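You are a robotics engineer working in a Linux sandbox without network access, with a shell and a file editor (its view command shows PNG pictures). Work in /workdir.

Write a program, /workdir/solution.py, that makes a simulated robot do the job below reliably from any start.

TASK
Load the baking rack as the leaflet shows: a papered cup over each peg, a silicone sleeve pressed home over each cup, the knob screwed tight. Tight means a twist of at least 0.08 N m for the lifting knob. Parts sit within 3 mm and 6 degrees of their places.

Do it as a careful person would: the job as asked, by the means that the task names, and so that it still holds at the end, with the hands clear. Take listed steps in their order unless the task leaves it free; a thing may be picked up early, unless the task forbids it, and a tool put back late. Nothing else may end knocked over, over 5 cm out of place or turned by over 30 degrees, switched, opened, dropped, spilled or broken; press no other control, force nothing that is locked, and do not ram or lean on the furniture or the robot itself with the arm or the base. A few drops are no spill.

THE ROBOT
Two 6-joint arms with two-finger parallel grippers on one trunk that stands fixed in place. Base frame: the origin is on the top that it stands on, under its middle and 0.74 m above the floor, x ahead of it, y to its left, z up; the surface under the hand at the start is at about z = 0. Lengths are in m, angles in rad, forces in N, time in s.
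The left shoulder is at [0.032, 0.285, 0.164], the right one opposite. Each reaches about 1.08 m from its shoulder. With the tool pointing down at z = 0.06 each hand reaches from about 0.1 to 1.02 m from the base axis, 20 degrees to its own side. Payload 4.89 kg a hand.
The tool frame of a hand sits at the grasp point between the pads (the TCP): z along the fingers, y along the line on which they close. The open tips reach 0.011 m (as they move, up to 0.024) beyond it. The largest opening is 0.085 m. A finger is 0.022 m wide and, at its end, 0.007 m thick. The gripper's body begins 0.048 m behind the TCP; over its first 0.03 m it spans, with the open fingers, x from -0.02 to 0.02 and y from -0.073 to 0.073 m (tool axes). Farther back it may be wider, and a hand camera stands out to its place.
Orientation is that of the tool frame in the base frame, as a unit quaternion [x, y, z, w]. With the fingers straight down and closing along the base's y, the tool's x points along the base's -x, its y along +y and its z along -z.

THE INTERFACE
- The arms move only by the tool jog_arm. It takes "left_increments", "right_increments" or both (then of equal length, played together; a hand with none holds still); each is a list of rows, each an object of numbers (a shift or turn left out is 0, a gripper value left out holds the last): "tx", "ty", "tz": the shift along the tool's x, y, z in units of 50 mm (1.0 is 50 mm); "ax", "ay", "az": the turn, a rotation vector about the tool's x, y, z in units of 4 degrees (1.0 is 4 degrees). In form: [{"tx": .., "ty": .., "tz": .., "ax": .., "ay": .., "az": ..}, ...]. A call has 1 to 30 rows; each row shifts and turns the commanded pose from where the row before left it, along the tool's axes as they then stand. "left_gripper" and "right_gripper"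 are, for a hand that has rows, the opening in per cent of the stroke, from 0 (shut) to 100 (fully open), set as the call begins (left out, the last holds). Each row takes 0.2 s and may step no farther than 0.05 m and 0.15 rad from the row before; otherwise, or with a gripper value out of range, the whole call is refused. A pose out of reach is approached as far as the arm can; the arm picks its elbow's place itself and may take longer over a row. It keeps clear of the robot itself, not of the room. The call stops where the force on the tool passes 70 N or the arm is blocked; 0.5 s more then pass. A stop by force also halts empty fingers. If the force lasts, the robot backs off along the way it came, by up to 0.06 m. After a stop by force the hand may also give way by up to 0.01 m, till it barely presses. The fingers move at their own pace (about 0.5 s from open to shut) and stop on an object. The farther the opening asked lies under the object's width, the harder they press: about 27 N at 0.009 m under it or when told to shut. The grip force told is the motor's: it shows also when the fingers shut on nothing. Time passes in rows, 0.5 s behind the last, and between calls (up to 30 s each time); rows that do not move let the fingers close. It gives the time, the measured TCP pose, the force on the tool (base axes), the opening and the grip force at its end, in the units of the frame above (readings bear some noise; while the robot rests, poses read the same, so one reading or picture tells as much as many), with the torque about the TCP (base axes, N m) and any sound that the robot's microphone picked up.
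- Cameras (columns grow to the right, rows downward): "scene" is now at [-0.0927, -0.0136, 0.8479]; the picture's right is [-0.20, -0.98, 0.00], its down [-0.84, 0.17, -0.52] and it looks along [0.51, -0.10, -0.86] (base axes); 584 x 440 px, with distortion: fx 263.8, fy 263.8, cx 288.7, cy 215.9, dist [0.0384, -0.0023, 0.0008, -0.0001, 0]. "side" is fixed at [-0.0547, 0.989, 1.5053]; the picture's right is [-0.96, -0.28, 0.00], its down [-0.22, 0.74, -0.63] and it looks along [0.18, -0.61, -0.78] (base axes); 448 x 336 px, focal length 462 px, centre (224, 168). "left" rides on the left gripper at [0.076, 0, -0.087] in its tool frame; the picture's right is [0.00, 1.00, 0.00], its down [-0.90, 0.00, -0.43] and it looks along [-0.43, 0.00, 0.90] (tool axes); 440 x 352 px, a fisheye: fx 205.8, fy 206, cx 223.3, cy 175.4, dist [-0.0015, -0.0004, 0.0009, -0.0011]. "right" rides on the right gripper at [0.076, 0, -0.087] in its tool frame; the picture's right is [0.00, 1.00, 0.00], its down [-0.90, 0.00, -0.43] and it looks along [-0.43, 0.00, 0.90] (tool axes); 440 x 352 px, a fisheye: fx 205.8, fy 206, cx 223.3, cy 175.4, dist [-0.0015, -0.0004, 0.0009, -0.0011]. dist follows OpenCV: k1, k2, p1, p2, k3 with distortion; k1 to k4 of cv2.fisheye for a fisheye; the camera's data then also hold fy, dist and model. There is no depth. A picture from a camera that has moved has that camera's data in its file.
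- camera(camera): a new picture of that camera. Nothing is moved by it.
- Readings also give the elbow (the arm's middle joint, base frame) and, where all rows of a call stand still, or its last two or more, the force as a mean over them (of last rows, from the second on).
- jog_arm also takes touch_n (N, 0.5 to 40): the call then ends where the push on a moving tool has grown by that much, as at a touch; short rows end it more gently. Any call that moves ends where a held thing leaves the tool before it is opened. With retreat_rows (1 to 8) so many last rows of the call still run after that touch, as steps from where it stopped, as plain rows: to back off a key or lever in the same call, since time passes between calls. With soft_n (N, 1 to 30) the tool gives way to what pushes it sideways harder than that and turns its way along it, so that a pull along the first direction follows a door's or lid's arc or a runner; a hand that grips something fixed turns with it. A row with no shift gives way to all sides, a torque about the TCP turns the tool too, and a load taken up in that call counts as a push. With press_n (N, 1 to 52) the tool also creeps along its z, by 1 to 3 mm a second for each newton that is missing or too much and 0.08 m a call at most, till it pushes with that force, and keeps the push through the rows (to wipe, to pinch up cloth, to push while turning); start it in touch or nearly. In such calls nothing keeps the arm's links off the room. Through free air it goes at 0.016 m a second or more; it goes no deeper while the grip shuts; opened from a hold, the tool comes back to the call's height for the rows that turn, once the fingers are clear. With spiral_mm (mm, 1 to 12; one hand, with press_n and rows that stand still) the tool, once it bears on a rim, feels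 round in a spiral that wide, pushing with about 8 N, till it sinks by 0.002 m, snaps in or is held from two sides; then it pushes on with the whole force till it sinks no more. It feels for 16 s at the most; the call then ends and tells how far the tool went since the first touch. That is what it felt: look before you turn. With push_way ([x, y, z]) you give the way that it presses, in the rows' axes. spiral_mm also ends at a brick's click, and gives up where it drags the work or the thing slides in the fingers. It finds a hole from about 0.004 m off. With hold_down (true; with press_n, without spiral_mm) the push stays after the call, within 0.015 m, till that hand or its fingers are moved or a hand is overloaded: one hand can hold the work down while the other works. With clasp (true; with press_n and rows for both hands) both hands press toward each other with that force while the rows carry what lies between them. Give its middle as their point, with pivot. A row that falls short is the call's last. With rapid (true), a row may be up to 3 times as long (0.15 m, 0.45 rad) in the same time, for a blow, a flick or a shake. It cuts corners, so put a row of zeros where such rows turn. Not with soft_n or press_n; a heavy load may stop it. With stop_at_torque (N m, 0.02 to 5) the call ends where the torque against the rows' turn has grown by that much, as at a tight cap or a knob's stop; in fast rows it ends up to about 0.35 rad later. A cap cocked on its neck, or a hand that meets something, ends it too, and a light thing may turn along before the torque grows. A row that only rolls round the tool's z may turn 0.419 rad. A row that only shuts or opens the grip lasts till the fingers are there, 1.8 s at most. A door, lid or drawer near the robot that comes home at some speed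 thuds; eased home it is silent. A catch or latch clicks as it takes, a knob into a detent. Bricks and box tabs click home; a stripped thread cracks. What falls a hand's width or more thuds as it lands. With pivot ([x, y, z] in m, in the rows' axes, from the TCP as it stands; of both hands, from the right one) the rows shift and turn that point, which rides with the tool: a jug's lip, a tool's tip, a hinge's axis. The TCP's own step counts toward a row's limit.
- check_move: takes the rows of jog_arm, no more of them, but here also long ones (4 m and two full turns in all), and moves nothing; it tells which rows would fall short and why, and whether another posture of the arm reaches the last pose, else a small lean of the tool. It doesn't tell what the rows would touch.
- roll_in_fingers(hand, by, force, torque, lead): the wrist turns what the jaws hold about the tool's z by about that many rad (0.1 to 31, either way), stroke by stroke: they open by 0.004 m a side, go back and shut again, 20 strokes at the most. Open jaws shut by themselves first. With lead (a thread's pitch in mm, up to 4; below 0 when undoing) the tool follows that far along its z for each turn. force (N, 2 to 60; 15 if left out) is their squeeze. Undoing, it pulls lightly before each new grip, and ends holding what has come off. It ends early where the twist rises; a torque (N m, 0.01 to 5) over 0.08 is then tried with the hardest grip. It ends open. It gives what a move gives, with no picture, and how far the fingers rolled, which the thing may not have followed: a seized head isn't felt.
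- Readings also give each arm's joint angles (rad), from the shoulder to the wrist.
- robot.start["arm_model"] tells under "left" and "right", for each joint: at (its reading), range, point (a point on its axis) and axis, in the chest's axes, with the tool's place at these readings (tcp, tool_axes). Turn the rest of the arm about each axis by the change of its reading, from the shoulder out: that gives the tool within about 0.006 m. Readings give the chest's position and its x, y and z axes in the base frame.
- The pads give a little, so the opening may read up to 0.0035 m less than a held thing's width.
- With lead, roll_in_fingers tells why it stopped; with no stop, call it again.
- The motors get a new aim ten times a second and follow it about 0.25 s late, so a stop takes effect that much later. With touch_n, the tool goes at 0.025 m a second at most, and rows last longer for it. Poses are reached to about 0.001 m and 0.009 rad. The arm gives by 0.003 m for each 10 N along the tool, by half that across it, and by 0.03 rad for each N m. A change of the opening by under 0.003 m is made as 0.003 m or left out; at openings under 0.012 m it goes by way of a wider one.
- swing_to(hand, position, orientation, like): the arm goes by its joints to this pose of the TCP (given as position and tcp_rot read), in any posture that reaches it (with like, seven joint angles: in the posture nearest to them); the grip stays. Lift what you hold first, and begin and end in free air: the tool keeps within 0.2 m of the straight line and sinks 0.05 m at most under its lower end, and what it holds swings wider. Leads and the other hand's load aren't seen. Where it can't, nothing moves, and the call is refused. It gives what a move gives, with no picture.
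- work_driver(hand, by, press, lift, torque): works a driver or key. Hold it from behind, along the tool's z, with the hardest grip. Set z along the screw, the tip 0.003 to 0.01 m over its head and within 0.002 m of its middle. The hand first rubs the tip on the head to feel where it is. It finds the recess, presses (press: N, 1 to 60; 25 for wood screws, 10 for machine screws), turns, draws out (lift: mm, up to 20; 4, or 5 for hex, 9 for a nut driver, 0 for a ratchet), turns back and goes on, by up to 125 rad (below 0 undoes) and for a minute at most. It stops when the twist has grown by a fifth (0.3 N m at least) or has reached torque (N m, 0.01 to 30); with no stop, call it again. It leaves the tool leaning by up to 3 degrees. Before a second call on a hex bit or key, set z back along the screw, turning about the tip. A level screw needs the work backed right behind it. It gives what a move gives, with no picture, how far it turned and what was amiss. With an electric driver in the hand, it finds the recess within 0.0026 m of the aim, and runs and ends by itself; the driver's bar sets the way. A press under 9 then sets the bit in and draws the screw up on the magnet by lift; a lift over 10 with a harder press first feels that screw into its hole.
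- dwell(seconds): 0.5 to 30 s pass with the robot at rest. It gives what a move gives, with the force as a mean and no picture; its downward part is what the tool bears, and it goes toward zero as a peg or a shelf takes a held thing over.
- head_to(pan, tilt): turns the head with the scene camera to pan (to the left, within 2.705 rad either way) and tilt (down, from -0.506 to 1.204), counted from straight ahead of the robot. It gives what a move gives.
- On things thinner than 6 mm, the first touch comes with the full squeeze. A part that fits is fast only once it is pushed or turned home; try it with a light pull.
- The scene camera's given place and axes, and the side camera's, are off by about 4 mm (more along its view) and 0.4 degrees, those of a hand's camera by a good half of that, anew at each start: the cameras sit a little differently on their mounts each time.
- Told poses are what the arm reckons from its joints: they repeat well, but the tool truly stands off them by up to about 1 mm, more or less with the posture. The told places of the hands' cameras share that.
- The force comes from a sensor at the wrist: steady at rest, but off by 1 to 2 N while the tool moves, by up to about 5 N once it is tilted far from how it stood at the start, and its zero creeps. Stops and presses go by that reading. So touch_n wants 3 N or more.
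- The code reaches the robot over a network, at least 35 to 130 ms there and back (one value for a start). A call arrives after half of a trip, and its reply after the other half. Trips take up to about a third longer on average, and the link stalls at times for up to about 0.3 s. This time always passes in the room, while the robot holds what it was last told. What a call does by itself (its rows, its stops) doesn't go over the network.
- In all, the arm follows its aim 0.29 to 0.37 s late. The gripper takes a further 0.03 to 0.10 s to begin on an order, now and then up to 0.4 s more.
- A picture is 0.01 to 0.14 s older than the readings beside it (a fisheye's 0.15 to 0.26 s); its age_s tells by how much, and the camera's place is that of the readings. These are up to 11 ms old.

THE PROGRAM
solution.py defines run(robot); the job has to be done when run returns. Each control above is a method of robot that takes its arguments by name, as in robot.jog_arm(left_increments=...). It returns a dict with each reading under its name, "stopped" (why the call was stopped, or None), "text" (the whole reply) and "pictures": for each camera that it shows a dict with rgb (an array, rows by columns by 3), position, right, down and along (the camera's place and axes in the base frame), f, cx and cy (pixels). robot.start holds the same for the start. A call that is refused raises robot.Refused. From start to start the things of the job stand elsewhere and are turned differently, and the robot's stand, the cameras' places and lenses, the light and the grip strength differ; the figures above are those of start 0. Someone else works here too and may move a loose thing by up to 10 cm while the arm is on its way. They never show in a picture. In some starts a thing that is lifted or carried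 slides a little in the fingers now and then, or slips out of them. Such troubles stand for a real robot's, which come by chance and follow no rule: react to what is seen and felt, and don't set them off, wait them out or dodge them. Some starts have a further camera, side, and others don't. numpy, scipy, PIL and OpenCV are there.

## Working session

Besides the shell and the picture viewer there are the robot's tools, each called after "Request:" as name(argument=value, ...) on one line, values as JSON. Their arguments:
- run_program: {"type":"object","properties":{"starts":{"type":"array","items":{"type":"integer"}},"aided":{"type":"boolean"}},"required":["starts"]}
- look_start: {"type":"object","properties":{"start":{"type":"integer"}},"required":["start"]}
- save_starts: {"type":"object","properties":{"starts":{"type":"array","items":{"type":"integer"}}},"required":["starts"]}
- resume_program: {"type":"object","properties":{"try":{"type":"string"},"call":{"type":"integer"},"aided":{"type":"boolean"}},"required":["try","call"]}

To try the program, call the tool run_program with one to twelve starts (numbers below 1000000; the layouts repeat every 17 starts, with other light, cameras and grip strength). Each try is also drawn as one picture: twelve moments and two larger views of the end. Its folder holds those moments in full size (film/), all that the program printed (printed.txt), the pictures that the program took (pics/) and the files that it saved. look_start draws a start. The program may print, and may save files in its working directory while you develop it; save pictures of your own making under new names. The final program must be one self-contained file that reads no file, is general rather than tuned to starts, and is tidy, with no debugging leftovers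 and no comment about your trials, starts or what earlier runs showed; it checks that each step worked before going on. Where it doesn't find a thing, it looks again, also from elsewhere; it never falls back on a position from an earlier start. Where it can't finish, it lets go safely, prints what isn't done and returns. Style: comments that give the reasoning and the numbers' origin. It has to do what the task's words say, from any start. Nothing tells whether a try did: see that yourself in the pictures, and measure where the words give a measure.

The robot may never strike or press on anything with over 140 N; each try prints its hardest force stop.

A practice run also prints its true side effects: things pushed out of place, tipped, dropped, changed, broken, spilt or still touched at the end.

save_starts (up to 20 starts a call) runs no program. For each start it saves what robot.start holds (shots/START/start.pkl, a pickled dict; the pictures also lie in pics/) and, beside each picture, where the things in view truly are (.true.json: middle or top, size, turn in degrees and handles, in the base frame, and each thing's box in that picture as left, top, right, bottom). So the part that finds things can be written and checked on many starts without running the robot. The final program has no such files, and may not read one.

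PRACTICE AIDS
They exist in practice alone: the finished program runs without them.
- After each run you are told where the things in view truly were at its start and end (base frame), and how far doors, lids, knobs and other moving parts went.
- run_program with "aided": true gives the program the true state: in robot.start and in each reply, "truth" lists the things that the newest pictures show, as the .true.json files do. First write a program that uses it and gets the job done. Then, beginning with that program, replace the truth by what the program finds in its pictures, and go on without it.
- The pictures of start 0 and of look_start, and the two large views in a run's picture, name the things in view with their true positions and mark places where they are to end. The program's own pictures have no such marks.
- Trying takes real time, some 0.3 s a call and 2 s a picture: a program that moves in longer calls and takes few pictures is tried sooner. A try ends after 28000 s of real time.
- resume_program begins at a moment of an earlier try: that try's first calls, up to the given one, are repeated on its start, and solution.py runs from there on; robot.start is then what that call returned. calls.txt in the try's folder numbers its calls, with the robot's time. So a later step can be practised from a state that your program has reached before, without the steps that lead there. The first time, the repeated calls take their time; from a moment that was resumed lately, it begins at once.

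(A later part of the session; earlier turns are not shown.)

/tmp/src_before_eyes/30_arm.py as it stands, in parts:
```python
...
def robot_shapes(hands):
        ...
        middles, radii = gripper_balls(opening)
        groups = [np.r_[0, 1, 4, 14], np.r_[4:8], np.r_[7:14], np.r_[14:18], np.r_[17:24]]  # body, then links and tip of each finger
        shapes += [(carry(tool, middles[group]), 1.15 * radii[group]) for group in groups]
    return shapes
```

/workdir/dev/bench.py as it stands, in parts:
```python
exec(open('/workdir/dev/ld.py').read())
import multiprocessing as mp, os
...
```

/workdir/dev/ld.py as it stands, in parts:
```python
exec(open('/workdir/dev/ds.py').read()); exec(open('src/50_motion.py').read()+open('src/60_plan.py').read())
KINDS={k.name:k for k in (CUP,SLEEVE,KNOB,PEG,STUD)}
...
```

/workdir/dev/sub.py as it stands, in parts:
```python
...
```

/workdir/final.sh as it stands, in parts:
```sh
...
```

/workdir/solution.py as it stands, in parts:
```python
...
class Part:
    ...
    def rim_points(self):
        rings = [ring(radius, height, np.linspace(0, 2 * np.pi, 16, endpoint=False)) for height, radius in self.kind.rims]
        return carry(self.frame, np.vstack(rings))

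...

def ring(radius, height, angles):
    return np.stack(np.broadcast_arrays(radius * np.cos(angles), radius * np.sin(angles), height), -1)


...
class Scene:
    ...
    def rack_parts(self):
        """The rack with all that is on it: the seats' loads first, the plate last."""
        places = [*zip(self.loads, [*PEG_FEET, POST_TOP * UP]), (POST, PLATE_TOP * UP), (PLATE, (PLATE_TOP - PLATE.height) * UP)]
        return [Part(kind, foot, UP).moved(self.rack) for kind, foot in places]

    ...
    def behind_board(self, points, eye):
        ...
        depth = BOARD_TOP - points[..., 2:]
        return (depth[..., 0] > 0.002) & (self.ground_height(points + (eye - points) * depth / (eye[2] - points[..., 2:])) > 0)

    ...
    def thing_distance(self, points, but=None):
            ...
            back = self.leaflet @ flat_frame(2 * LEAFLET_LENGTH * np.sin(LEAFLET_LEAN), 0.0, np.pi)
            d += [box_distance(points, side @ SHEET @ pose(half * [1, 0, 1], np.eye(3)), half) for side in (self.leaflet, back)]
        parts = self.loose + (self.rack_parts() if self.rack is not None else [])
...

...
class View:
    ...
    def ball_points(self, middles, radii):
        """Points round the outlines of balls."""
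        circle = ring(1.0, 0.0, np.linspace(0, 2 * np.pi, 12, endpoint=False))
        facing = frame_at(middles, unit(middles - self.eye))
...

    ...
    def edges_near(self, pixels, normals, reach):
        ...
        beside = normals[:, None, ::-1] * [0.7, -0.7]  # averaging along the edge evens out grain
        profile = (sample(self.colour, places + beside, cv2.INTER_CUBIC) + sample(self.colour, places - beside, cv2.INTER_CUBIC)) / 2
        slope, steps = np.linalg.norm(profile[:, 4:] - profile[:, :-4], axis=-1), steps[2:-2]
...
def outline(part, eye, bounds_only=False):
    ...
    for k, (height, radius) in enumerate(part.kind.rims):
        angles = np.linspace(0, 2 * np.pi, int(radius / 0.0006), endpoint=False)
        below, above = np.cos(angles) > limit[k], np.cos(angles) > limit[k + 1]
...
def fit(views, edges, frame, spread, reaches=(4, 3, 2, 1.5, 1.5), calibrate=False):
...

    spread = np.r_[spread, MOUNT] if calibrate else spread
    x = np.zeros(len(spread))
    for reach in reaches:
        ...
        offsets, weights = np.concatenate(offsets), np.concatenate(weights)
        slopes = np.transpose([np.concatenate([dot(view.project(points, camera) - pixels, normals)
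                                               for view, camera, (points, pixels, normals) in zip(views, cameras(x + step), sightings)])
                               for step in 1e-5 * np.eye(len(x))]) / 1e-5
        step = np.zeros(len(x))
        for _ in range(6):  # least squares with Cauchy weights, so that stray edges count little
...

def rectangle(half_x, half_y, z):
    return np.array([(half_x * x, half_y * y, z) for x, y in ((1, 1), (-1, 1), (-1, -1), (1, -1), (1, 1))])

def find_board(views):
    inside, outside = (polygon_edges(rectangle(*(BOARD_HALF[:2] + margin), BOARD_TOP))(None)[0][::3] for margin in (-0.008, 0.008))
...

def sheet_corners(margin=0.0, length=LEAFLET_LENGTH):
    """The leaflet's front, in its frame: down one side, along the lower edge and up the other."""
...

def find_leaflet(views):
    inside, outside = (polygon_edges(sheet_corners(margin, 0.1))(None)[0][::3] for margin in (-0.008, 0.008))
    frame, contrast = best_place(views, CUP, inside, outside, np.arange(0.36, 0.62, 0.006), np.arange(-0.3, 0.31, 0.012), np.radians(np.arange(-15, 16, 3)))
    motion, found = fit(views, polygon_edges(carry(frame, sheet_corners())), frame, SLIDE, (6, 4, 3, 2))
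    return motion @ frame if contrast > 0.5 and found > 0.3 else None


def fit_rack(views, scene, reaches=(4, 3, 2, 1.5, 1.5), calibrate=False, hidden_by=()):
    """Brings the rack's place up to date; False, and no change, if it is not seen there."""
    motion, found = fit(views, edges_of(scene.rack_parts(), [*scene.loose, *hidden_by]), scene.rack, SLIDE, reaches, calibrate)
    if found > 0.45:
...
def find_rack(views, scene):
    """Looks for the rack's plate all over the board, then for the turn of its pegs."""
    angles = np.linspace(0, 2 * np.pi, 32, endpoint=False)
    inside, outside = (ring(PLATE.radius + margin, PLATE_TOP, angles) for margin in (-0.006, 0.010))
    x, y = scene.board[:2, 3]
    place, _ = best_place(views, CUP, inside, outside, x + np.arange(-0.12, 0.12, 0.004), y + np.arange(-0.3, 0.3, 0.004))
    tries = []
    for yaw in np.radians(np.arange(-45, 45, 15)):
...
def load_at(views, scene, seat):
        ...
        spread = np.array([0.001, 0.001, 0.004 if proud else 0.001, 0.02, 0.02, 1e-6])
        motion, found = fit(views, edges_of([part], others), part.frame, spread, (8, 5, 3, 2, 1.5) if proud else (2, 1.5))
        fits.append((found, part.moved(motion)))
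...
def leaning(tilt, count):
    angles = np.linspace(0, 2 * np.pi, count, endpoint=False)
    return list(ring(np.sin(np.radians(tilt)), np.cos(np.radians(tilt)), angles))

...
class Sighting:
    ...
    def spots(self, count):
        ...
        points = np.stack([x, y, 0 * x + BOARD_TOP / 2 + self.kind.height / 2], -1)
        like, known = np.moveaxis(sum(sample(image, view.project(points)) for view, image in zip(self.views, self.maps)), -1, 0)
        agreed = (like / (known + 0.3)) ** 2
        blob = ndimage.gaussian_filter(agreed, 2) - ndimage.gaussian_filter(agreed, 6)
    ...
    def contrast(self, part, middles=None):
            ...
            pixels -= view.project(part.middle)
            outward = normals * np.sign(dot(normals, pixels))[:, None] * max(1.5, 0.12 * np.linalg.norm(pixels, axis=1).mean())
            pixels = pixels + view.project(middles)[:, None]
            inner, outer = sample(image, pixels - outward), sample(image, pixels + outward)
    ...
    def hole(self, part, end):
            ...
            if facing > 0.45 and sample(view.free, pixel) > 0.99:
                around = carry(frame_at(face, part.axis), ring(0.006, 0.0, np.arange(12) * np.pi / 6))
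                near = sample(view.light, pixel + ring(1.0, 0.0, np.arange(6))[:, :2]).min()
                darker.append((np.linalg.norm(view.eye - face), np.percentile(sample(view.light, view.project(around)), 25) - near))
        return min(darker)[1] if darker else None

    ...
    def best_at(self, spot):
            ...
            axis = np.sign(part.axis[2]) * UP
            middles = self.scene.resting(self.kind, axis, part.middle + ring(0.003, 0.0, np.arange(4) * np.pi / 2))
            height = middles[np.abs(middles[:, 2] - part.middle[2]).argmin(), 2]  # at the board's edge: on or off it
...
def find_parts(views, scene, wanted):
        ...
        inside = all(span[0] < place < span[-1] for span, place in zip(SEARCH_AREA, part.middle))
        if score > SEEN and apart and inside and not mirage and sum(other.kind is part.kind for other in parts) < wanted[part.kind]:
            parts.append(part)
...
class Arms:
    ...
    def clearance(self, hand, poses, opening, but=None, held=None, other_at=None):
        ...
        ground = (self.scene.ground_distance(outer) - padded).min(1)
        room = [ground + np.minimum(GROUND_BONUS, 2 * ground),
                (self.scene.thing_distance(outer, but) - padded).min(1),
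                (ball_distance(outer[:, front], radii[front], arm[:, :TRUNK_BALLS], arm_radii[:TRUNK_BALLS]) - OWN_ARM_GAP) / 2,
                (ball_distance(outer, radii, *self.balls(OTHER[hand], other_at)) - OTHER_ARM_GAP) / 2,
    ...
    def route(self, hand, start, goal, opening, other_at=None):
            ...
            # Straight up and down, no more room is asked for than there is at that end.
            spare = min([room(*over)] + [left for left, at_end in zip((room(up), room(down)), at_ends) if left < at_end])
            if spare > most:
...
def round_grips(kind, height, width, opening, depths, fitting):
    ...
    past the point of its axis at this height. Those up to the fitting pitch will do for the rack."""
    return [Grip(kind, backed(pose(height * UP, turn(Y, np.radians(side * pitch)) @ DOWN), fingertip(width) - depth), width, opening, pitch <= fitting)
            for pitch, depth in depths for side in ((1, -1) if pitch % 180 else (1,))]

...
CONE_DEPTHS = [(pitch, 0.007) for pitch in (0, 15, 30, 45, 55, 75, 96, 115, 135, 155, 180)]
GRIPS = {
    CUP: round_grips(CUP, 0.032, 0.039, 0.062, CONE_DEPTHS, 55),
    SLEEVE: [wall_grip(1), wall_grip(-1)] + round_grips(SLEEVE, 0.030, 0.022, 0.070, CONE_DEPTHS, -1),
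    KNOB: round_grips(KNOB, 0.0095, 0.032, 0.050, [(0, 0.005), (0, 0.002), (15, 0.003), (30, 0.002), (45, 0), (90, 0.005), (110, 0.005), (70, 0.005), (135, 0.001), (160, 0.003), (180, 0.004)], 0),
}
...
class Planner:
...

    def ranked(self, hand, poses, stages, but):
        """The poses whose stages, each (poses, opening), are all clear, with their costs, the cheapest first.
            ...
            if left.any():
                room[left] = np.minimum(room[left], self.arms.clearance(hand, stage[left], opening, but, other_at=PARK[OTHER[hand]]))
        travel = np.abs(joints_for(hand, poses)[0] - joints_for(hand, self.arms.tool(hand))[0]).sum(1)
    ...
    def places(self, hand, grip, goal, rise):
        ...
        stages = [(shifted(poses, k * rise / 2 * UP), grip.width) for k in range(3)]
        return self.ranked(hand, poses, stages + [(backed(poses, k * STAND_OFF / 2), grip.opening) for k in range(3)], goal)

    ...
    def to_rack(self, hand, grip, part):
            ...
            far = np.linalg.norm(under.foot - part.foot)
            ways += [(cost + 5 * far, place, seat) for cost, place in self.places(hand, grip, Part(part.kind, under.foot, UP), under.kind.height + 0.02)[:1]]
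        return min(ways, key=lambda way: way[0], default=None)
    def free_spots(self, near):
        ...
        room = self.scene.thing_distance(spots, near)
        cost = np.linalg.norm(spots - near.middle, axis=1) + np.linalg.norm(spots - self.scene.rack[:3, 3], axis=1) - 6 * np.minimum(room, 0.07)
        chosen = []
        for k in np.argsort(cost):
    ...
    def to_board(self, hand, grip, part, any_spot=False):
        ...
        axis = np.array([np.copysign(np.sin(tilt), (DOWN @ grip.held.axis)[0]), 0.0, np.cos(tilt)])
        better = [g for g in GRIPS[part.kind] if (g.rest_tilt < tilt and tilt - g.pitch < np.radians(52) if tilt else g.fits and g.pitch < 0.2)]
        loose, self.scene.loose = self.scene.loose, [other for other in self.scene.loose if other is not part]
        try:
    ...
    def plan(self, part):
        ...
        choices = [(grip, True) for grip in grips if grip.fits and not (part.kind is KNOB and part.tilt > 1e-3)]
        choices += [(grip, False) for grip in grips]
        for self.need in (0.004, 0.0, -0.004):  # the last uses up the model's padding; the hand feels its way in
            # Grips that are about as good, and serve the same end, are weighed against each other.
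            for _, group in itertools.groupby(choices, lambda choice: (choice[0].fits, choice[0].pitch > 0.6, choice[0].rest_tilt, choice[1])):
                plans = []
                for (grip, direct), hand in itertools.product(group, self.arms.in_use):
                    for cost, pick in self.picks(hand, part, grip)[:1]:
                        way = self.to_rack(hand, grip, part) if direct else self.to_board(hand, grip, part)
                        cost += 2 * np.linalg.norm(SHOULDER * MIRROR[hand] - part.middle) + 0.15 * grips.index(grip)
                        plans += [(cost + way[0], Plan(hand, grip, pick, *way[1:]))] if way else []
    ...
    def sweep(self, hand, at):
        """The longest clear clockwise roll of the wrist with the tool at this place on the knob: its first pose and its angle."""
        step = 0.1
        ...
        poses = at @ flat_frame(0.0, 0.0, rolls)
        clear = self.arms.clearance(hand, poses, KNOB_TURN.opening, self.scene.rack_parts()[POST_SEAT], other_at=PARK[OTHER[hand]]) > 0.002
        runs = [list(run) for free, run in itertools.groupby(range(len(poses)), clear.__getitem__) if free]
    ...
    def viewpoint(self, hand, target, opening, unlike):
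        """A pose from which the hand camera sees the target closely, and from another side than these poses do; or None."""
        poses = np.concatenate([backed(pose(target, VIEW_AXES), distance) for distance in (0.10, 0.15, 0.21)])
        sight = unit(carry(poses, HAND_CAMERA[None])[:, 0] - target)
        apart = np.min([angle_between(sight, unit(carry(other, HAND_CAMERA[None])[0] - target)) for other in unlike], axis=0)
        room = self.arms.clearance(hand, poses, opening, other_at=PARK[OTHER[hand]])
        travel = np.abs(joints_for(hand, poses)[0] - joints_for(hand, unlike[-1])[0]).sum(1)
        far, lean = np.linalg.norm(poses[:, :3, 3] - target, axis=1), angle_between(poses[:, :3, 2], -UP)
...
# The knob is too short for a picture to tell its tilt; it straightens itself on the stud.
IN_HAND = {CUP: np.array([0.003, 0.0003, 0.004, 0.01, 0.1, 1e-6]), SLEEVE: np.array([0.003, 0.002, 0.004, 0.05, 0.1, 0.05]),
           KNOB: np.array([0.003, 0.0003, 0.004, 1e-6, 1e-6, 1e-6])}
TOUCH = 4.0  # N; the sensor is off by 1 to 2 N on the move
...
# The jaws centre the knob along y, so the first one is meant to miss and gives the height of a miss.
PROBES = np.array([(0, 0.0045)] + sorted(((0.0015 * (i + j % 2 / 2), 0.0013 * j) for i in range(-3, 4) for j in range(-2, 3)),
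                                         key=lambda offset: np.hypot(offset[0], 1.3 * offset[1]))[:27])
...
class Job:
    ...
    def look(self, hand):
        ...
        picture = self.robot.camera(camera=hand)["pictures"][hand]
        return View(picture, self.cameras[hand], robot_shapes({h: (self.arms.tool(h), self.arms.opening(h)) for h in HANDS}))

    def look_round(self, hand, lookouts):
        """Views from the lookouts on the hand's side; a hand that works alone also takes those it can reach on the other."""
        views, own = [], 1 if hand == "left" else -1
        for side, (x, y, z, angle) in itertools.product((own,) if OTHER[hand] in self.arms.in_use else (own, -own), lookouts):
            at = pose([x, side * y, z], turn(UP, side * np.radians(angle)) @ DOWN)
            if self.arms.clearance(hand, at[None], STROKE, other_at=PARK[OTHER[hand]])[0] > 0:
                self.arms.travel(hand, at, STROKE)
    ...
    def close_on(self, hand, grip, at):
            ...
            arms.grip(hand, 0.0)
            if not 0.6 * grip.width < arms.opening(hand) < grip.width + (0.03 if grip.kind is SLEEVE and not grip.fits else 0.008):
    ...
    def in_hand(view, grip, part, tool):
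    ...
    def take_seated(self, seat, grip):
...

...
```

```bash
cd /workdir && cp -r src /tmp/src_before_wrap && python - <<'E'
exec(open('dev/sub.py').read()); A='src/30_arm.py'
sub(T,'''        rings = [ring(radius, height, np.linspace(0, 2 * np.pi, 16, endpoint=False)) for height, radius in self.kind.rims]
        return carry(self.frame, np.vstack(rings))''','''        return carry(self.frame, np.vstack([ring(radius, height, all_round(16)) for height, radius in self.kind.rims]))''')
sub(T,'''def ring(radius, height, angles):''','''def all_round(count):
    return np.linspace(0, 2 * np.pi, count, endpoint=False)


def ring(radius, height, angles):''')
sub(T,'''        places = [*zip(self.loads, [*PEG_FEET, POST_TOP * UP]), (POST, PLATE_TOP * UP), (PLATE, (PLATE_TOP - PLATE.height) * UP)]
        return [Part(kind, foot, UP).moved(self.rack) for kind, foot in places]''','''        feet = [*PEG_FEET, POST_TOP * UP, PLATE_TOP * UP, (PLATE_TOP - PLATE.height) * UP]
        return [Part(kind, foot, UP).moved(self.rack) for kind, foot in zip([*self.loads, POST, PLATE], feet)]''')
sub(T,'''        return (depth[..., 0] > 0.002) & (self.ground_height(points + (eye - points) * depth / (eye[2] - points[..., 2:])) > 0)''',
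'''        crossings = points + (eye - points) * depth / (eye[2] - points[..., 2:])  # of the sight lines with its top
        return (depth[..., 0] > 0.002) & (self.ground_height(crossings) > 0)''')
sub(T,'''            d += [box_distance(points, side @ SHEET @ pose(half * [1, 0, 1], np.eye(3)), half) for side in (self.leaflet, back)]''',
'''            middle = SHEET @ pose(half * [1, 0, 1], np.eye(3))
            d += [box_distance(points, side @ middle, half) for side in (self.leaflet, back)]''')
sub(A,'''        groups = [np.r_[0, 1, 4, 14], np.r_[4:8], np.r_[7:14], np.r_[14:18], np.r_[17:24]]  # body, then links and tip of each finger
''','''        # The gripper's body, then the links and the tip of each finger.
        groups = [np.r_[0, 1, 4, 14], np.r_[4:8], np.r_[7:14], np.r_[14:18], np.r_[17:24]]
''')
sub(V,'''        profile = (sample(self.colour, places + beside, cv2.INTER_CUBIC) + sample(self.colour, places - beside, cv2.INTER_CUBIC)) / 2''',
'''        profile = sum(sample(self.colour, places + side * beside, cv2.INTER_CUBIC) for side in (1, -1)) / 2''')
sub(V,'''ring(1.0, 0.0, np.linspace(0, 2 * np.pi, 12, endpoint=False))''','''ring(1.0, 0.0, all_round(12))''')
sub(V,'''np.linspace(0, 2 * np.pi, int(radius / 0.0006), endpoint=False)''','''all_round(int(radius / 0.0006))''')
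sub(V,'''    spread = np.r_[spread, MOUNT] if calibrate else spread
''','''    def shifts(x, sightings):  # of the edges' pixels, along their normals
        return np.concatenate([dot(view.project(points, camera) - pixels, normals)
                               for view, camera, (points, pixels, normals) in zip(views, cameras(x), sightings)])

    spread = np.r_[spread, MOUNT] if calibrate else spread
''')
between(V,'        slopes = np.transpose','        step = np.zeros(len(x))','''        slopes = np.transpose([shifts(x + step, sightings) for step in 1e-5 * np.eye(len(x))]) / 1e-5
''')
between(V,'def find_board','def sheet_corners','''def find_sheet(views, kind, corners, search, frame_corners):
    """The level frame of a flat thing, or None. corners(margin) is its outline grown by that margin."""
    inside, outside = (polygon_edges(corners(margin))(None)[0][::3] for margin in (-0.008, 0.008))
    frame, contrast = best_place(views, kind, inside, outside, *search)
    motion, found = fit(views, polygon_edges(carry(frame, frame_corners)), frame, SLIDE, (6, 4, 3, 2))
    return motion @ frame if contrast > 0.5 and found > 0.3 else None


def find_board(views):
    search = np.arange(0.15, 0.46, 0.008), np.arange(-0.2, 0.21, 0.008), np.radians(np.arange(-12, 13, 3))
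    return find_sheet(views, None, board_corners, search, board_corners())


''')
between(V,'def rectangle','def find_sheet','''def board_corners(margin=0.0):
    half_x, half_y = BOARD_HALF[:2] + margin
    return np.array([(half_x * x, half_y * y, BOARD_TOP) for x, y in ((1, 1), (-1, 1), (-1, -1), (1, -1), (1, 1))])


''')
between(V,'def find_leaflet','def fit_rack','''def find_leaflet(views):
    """By the colour of its lower part, since the wall behind the rest is as white as the leaflet."""
    search = np.arange(0.36, 0.62, 0.006), np.arange(-0.3, 0.31, 0.012), np.radians(np.arange(-15, 16, 3))
    return find_sheet(views, CUP, lambda margin: sheet_corners(margin, 0.1), search, sheet_corners())


''')
sub(V,'''def find_sheet(views, kind, corners, search, frame_corners):
    """The level frame of a flat thing, or None. corners(margin) is its outline grown by that margin."""
    inside, outside = (polygon_edges(corners(margin))(None)[0][::3] for margin in (-0.008, 0.008))''','''def find_flat(views, kind, grown, corners, search):
    """The level frame of a flat thing, or None: roughly by its colour within grown(margin), then by its edges."""
    inside, outside = (polygon_edges(grown(margin))(None)[0][::3] for margin in (-0.008, 0.008))''')
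sub(V,'carry(frame, frame_corners)','carry(frame, corners)')
sub(V,'find_sheet(views, None, board_corners, search, board_corners())','find_flat(views, None, board_corners, board_corners(), search)')
sub(V,'find_sheet(views, CUP, lambda margin: sheet_corners(margin, 0.1), search, sheet_corners())','find_flat(views, CUP, lambda margin: sheet_corners(margin, 0.1), sheet_corners(), search)')
sub(V,'''    motion, found = fit(views, edges_of(scene.rack_parts(), [*scene.loose, *hidden_by]), scene.rack, SLIDE, reaches, calibrate)''',
'''    edges = edges_of(scene.rack_parts(), [*scene.loose, *hidden_by])
    motion, found = fit(views, edges, scene.rack, SLIDE, reaches, calibrate)''')
sub(V,'''    angles = np.linspace(0, 2 * np.pi, 32, endpoint=False)
    inside, outside = (ring(PLATE.radius + margin, PLATE_TOP, angles) for margin in (-0.006, 0.010))
    x, y = scene.board[:2, 3]
    place, _ = best_place(views, CUP, inside, outside, x + np.arange(-0.12, 0.12, 0.004), y + np.arange(-0.3, 0.3, 0.004))
''','''    inside, outside = (ring(PLATE.radius + margin, PLATE_TOP, all_round(32)) for margin in (-0.006, 0.010))
    xs, ys = (middle + np.arange(-half, half, 0.004) for middle, half in zip(scene.board[:2, 3], (0.12, 0.3)))
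    place, _ = best_place(views, CUP, inside, outside, xs, ys)
''')
sub(V,'''        motion, found = fit(views, edges_of([part], others), part.frame, spread, (8, 5, 3, 2, 1.5) if proud else (2, 1.5))''',
'''        reaches = (8, 5, 3, 2, 1.5) if proud else (2, 1.5)
        motion, found = fit(views, edges_of([part], others), part.frame, spread, reaches)''')
sub(F,'''    angles = np.linspace(0, 2 * np.pi, count, endpoint=False)
    return list(ring(np.sin(np.radians(tilt)), np.cos(np.radians(tilt)), angles))''','''    return list(ring(np.sin(np.radians(tilt)), np.cos(np.radians(tilt)), all_round(count)))''')
sub(F,'''        like, known = np.moveaxis(sum(sample(image, view.project(points)) for view, image in zip(self.views, self.maps)), -1, 0)
''','''        sums = sum(sample(image, view.project(points)) for view, image in zip(self.views, self.maps))
        like, known = np.moveaxis(sums, -1, 0)
''')
sub(F,'''            outward = normals * np.sign(dot(normals, pixels))[:, None] * max(1.5, 0.12 * np.linalg.norm(pixels, axis=1).mean())
''','''            margin = max(1.5, 0.12 * np.linalg.norm(pixels, axis=1).mean())  # clear of the edge's blur
            outward = normals * np.sign(dot(normals, pixels))[:, None] * margin
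''')
sub(F,'''                around = carry(frame_at(face, part.axis), ring(0.006, 0.0, np.arange(12) * np.pi / 6))
                near = sample(view.light, pixel + ring(1.0, 0.0, np.arange(6))[:, :2]).min()
                darker.append((np.linalg.norm(view.eye - face), np.percentile(sample(view.light, view.project(around)), 25) - near))
''','''                around = view.project(carry(frame_at(face, part.axis), ring(0.006, 0.0, all_round(12))))
                near = sample(view.light, pixel + ring(1.0, 0.0, np.arange(6))[:, :2]).min()
                darker.append((np.linalg.norm(view.eye - face), np.percentile(sample(view.light, around), 25) - near))
''')
sub(F,'ring(0.003, 0.0, np.arange(4) * np.pi / 2)','ring(0.003, 0.0, all_round(4))')
sub(F,'''        if score > SEEN and apart and inside and not mirage and sum(other.kind is part.kind for other in parts) < wanted[part.kind]:''',
'''        lacking = sum(other.kind is part.kind for other in parts) < wanted[part.kind]
        if score > SEEN and apart and inside and lacking and not mirage:''')
sub(M,'''        room = [ground + np.minimum(GROUND_BONUS, 2 * ground),''','''        own = ball_distance(outer[:, front], radii[front], arm[:, :TRUNK_BALLS], arm_radii[:TRUNK_BALLS])
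        room = [ground + np.minimum(GROUND_BONUS, 2 * ground),''')
sub(M,'''                (ball_distance(outer[:, front], radii[front], arm[:, :TRUNK_BALLS], arm_radii[:TRUNK_BALLS]) - OWN_ARM_GAP) / 2,''','''                (own - OWN_ARM_GAP) / 2,''')
sub(M,'''            spare = min([room(*over)] + [left for left, at_end in zip((room(up), room(down)), at_ends) if left < at_end])''',
'''            tighter = [left for left, at_end in zip((room(up), room(down)), at_ends) if left < at_end]
            spare = min([room(*over), *tighter])''')
sub(P,'''    return [Grip(kind, backed(pose(height * UP, turn(Y, np.radians(side * pitch)) @ DOWN), fingertip(width) - depth), width, opening, pitch <= fitting)
            for pitch, depth in depths for side in ((1, -1) if pitch % 180 else (1,))]''','''    grips = []
    for pitch, depth in depths:
        for side in (1, -1) if pitch % 180 else (1,):
            on_axis = pose(height * UP, turn(Y, np.radians(side * pitch)) @ DOWN)
            grips.append(Grip(kind, backed(on_axis, fingertip(width) - depth), width, opening, pitch <= fitting))
    return grips''')
sub(P,'''GRIPS = {''','''KNOB_DEPTHS = [(0, 0.005), (0, 0.002), (15, 0.003), (30, 0.002), (45, 0), (90, 0.005), (110, 0.005), (70, 0.005),
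               (135, 0.001), (160, 0.003), (180, 0.004)]
GRIPS = {''')
sub(P,'''0.050, [(0, 0.005), (0, 0.002), (15, 0.003), (30, 0.002), (45, 0), (90, 0.005), (110, 0.005), (70, 0.005), (135, 0.001), (160, 0.003), (180, 0.004)], 0),''','''0.050, KNOB_DEPTHS, 0),''')
sub(P,'''    def ranked(self, hand''','''    def room(self, hand, poses, opening, but=None):
        return self.arms.clearance(hand, poses, opening, but, other_at=PARK[OTHER[hand]])

    def ranked(self, hand''')
sub(P,'''self.arms.clearance(hand, stage[left], opening, but, other_at=PARK[OTHER[hand]]))''','''self.room(hand, stage[left], opening, but))''')
sub(P,'''        return self.ranked(hand, poses, stages + [(backed(poses, k * STAND_OFF / 2), grip.opening) for k in range(3)], goal)''',
'''        stages += [(backed(poses, k * STAND_OFF / 2), grip.opening) for k in range(3)]
        return self.ranked(hand, poses, stages, goal)''')
sub(P,'''            ways += [(cost + 5 * far, place, seat) for cost, place in self.places(hand, grip, Part(part.kind, under.foot, UP), under.kind.height + 0.02)[:1]]''',
'''            places = self.places(hand, grip, Part(part.kind, under.foot, UP), under.kind.height + 0.02)
            ways += [(cost + 5 * far, place, seat) for cost, place in places[:1]]''')
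sub(P,'''        cost = np.linalg.norm(spots - near.middle, axis=1) + np.linalg.norm(spots - self.scene.rack[:3, 3], axis=1) - 6 * np.minimum(room, 0.07)
''','''        way = np.linalg.norm(spots - near.middle, axis=1) + np.linalg.norm(spots - self.scene.rack[:3, 3], axis=1)
        cost = way - 6 * np.minimum(room, 0.07)
''')
sub(P,'''        better = [g for g in GRIPS[part.kind] if (g.rest_tilt < tilt and tilt - g.pitch < np.radians(52) if tilt else g.fits and g.pitch < 0.2)]
''','''        if tilt:  # the next grip has to bring it nearer to upright
            better = [g for g in GRIPS[part.kind] if g.rest_tilt < tilt and tilt - g.pitch < np.radians(52)]
        else:
            better = [g for g in GRIPS[part.kind] if g.fits and g.pitch < 0.2]
''')
sub(P,'''        choices += [(grip, False) for grip in grips]
        for self.need in (0.004, 0.0, -0.004):  # the last uses up the model's padding; the hand feels its way in
            # Grips that are about as good, and serve the same end, are weighed against each other.
            for _, group in itertools.groupby(choices, lambda choice: (choice[0].fits, choice[0].pitch > 0.6, choice[0].rest_tilt, choice[1])):
''','''        choices += [(grip, False) for grip in grips]

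        def rank(choice):  # grips that are about as good, and serve the same end, are weighed against each other
            grip, direct = choice
            return grip.fits, grip.pitch > 0.6, grip.rest_tilt, direct

        for self.need in (0.004, 0.0, -0.004):  # the last uses up the model's padding; the hand feels its way in
            for _, group in itertools.groupby(choices, rank):
''')
sub(P,'''"""The longest clear clockwise roll of the wrist with the tool at this place on the knob: its first pose and its angle."""''','''"""The longest clear clockwise roll of the wrist with the tool on the knob: its first pose and its angle."""''')
sub(P,'''self.arms.clearance(hand, poses, KNOB_TURN.opening, self.scene.rack_parts()[POST_SEAT], other_at=PARK[OTHER[hand]]) > 0.002''','''self.room(hand, poses, KNOB_TURN.opening, self.scene.rack_parts()[POST_SEAT]) > 0.002''')
sub(P,'''"""A pose from which the hand camera sees the target closely, and from another side than these poses do; or None."""''','''"""A pose from which the hand camera sees the target closely, from another side than from these; or None."""''')
sub(P,'''        sight = unit(carry(poses, HAND_CAMERA[None])[:, 0] - target)
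        apart = np.min([angle_between(sight, unit(carry(other, HAND_CAMERA[None])[0] - target)) for other in unlike], axis=0)
        room = self.arms.clearance(hand, poses, opening, other_at=PARK[OTHER[hand]])
''','''        sights, others = (unit(carry(tools, HAND_CAMERA[None])[:, 0] - target) for tools in (poses, np.array(unlike)))
        apart = angle_between(sights[:, None], others).min(1)
        room = self.room(hand, poses, opening)
''')
sub(J,'''IN_HAND = {CUP: np.array([0.003, 0.0003, 0.004, 0.01, 0.1, 1e-6]), SLEEVE:''','''IN_HAND = {CUP: np.array([0.003, 0.0003, 0.004, 0.01, 0.1, 1e-6]),
           SLEEVE:''')
between(J,'PROBES = np.array','TIGHT = ','''HONEYCOMB = [(0.0015 * (i + j % 2 / 2), 0.0013 * j) for i in range(-3, 4) for j in range(-2, 3)]
PROBES = np.array([(0, 0.0045)] + sorted(HONEYCOMB, key=lambda offset: np.hypot(offset[0], 1.3 * offset[1]))[:27])
''')
sub(J,'''        return View(picture, self.cameras[hand], robot_shapes({h: (self.arms.tool(h), self.arms.opening(h)) for h in HANDS}))''',
'''        shapes = robot_shapes({h: (self.arms.tool(h), self.arms.opening(h)) for h in HANDS})
        return View(picture, self.cameras[hand], shapes)''')
sub(J,'''        """Views from the lookouts on the hand's side; a hand that works alone also takes those it can reach on the other."""
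        views, own = [], 1 if hand == "left" else -1
        for side, (x, y, z, angle) in itertools.product((own,) if OTHER[hand] in self.arms.in_use else (own, -own), lookouts):
''','''        """Views from the lookouts on the hand's side; one that works alone adds those it can reach on the other."""
        views, own = [], 1 if hand == "left" else -1
        sides = (own,) if OTHER[hand] in self.arms.in_use else (own, -own)
        for side, (x, y, z, angle) in itertools.product(sides, lookouts):
''')
sub(J,'''self.arms.clearance(hand, at[None], STROKE, other_at=PARK[OTHER[hand]])[0] > 0''','''self.planner.room(hand, at[None], STROKE)[0] > 0''')
sub(J,'''            if not 0.6 * grip.width < arms.opening(hand) < grip.width + (0.03 if grip.kind is SLEEVE and not grip.fits else 0.008):''',
'''            leeway = 0.03 if grip.kind is SLEEVE and not grip.fits else 0.008  # a sleeve squashes more or less
            if not 0.6 * grip.width < arms.opening(hand) < grip.width + leeway:''')
sub(J,'''        """The held part as the picture shows it; it may have slid by 2 cm. One picture tells a cup's or the knob's
        place to about 2 mm and 4 degrees only, which is worse than the grip does, so there a lesser change is ignored."""''',
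'''        """The held part as the picture shows it; it may have slid by 2 cm. One picture tells a cup's or the knob's
        place to about 2 mm and 4 degrees only, worse than the grip does, so there a lesser change is ignored."""''')
sub(J,'''            motion, found = fit([view], edges_of([guess]), pose(guess.middle, tool[:3, :3]), IN_HAND[grip.kind], (8, 6, 4, 3, 2, 2))''',
'''            frame = pose(guess.middle, tool[:3, :3])
            motion, found = fit([view], edges_of([guess]), frame, IN_HAND[grip.kind], (8, 6, 4, 3, 2, 2))''')
sub(J,'''"""Brings a hand over a part on the rack and makes sure of the part. Gives the hand and its pose for the grip."""''','''"""Brings a hand over a part on the rack and makes sure of it. Gives the hand and its pose for the grip."""''')
sub(J,'''        ways = [(cost + wait, hand, at) for wait, hand in enumerate(self.arms.in_turn()) for cost, at in self.planner.picks(hand, part, grip)[:1]]''',
'''        ways = [(cost + wait, hand, at) for wait, hand in enumerate(self.arms.in_turn())
                for cost, at in self.planner.picks(hand, part, grip)[:1]]''')
sub(J,'''        steps = {f"{cups} of the cups not on a peg": cups, f"{sleeves} of the sleeves not pressed home": sleeves, "the knob not screwed tight": not self.tight}''',
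'''        steps = {f"{cups} of the cups not on a peg": cups, f"{sleeves} of the sleeves not pressed home": sleeves,
                 "the knob not screwed tight": not self.tight}''')
E
./final.sh; grep -n '.\{121,\}' solution.py | cut -c1-200; sed -n '/^def board_corners/,/^def fit_rack/p' solution.py
```

```text
def board_corners(margin=0.0):
    half_x, half_y = BOARD_HALF[:2] + margin
    return np.array([(half_x * x, half_y * y, BOARD_TOP) for x, y in ((1, 1), (-1, 1), (-1, -1), (1, -1), (1, 1))])


def find_flat(views, kind, grown, corners, search):
    """The level frame of a flat thing, or None: roughly by its colour within grown(margin), then by its edges."""
    inside, outside = (polygon_edges(grown(margin))(None)[0][::3] for margin in (-0.008, 0.008))
    frame, contrast = best_place(views, kind, inside, outside, *search)
    motion, found = fit(views, polygon_edges(carry(frame, corners)), frame, SLIDE, (6, 4, 3, 2))
    return motion @ frame if contrast > 0.5 and found > 0.3 else None


def find_board(views):
    search = np.arange(0.15, 0.46, 0.008), np.arange(-0.2, 0.21, 0.008), np.radians(np.arange(-12, 13, 3))
    return find_flat(views, None, board_corners, board_corners(), search)


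def sheet_corners(margin=0.0, length=LEAFLET_LENGTH):
    """The leaflet's front, in its frame: down one side, along the lower edge and up the other."""
    y = LEAFLET_WIDTH / 2 + margin
    return carry(SHEET, np.array([(0, y, length), (0, y, -margin), (0, -y, -margin), (0, -y, length)]))


def find_leaflet(views):
    """By the colour of its lower part, since the wall behind the rest is as white as the leaflet."""
    search = np.arange(0.36, 0.62, 0.006), np.arange(-0.3, 0.31, 0.012), np.radians(np.arange(-15, 16, 3))
    return find_flat(views, CUP, lambda margin: sheet_corners(margin, 0.1), sheet_corners(), search)


def fit_rack(views, scene, reaches=(4, 3, 2, 1.5, 1.5), calibrate=False, hidden_by=()):
```

```bash
cd /workdir && cat > dev/same.py <<'E'
import sys,glob
root=sys.argv[1]
code=open('/workdir/dev/ld.py').read().replace("exec(open('/workdir/dev/ds.py').read())","exec(open('/workdir/dev/ds.py').read().replace('/workdir/src',root))").replace("'src/","root+'/")
exec(code)
import hashlib
for run in ('026_start55','026_start51'):
    S=shots(run); n=next(i for i,s in enumerate(S) if s['loose']); vs=[view_of(s) for s in S[:n] if run[-1]=='1' or s['cam']=='right']
    sc=scene_of(S[n]); sc.loose=[]
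    out=[find_board(vs),find_leaflet(vs),find_rack(vs[:3],sc),sc.rack,fit_rack(vs,sc),sc.rack,load_at(vs,sc,1).foot]
    sc.loose=find_parts(vs,sc,{CUP:4,SLEEVE:4,KNOB:1}); out+=[np.r_[p.foot,p.axis] for p in sc.loose]
    A=arms_of(S[n]); A.scene=sc; Pl=Planner(A,sc)
    for p in sc.loose:
        if p.kind is CUP:
            pl=Pl.plan(p); out+=[pl.pick,pl.place,Pl.viewpoint(pl.hand,p.middle,.06,[pl.pick,pl.place]),A.route(pl.hand,PARK[pl.hand],backed(pl.pick,.075),.06)]
    v=np.concatenate([np.ravel(o) for o in out]).astype(float); print(len(v),np.abs(v).sum().round(5))
E
export OMP_NUM_THREADS=1; python dev/same.py /tmp/src_before_wrap > /tmp/a.txt & python dev/same.py /workdir/src > /tmp/b.txt; wait; cat /tmp/a.txt /tmp/b.txt
python - <<'E'
import ast,builtins
src=open('/workdir/solution.py').read(); t=ast.parse(src)
names={n.id for n in ast.walk(t) if isinstance(n,ast.Name) and isinstance(n.ctx,ast.Load)}|{n.attr for n in ast.walk(t) if isinstance(n,ast.Attribute)}
defs={n.name for n in ast.walk(t) if isinstance(n,(ast.FunctionDef,ast.ClassDef))}|{n.id for n in ast.walk(t) if isinstance(n,ast.Name) and isinstance(n.ctx,ast.Store)}
args={a.arg for n in ast.walk(t) if isinstance(n,ast.arguments) for a in n.args+n.kwonlyargs+[x for x in (n.vararg,n.kwarg) if x]}
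print('unused',defs-names)
print('undefined',{n.id for n in ast.walk(t) if isinstance(n,ast.Name) and isinstance(n.ctx,ast.Load)}-defs-args-set(dir(builtins)))
for f in ast.walk(t):
    if isinstance(f,ast.FunctionDef):
        st={n.id for n in ast.walk(f) if isinstance(n,ast.Name) and isinstance(n.ctx,ast.Store)}|{a.arg for a in f.args.args}; ld={n.id for n in ast.walk(f) if isinstance(n,ast.Name) and isinstance(n.ctx,ast.Load)}
        if st-ld-{'_','self'}: print(f.name,st-ld-{'_','self'})
E
```

```text
1259 430.13789
1215 416.132
1259 430.13789
1215 416.132
unused {'_', '__init__'}
undefined {'itertools', 'np', 'trouble', 'cv2', 'Rotation', 'dataclass', 'ndimage'}
```

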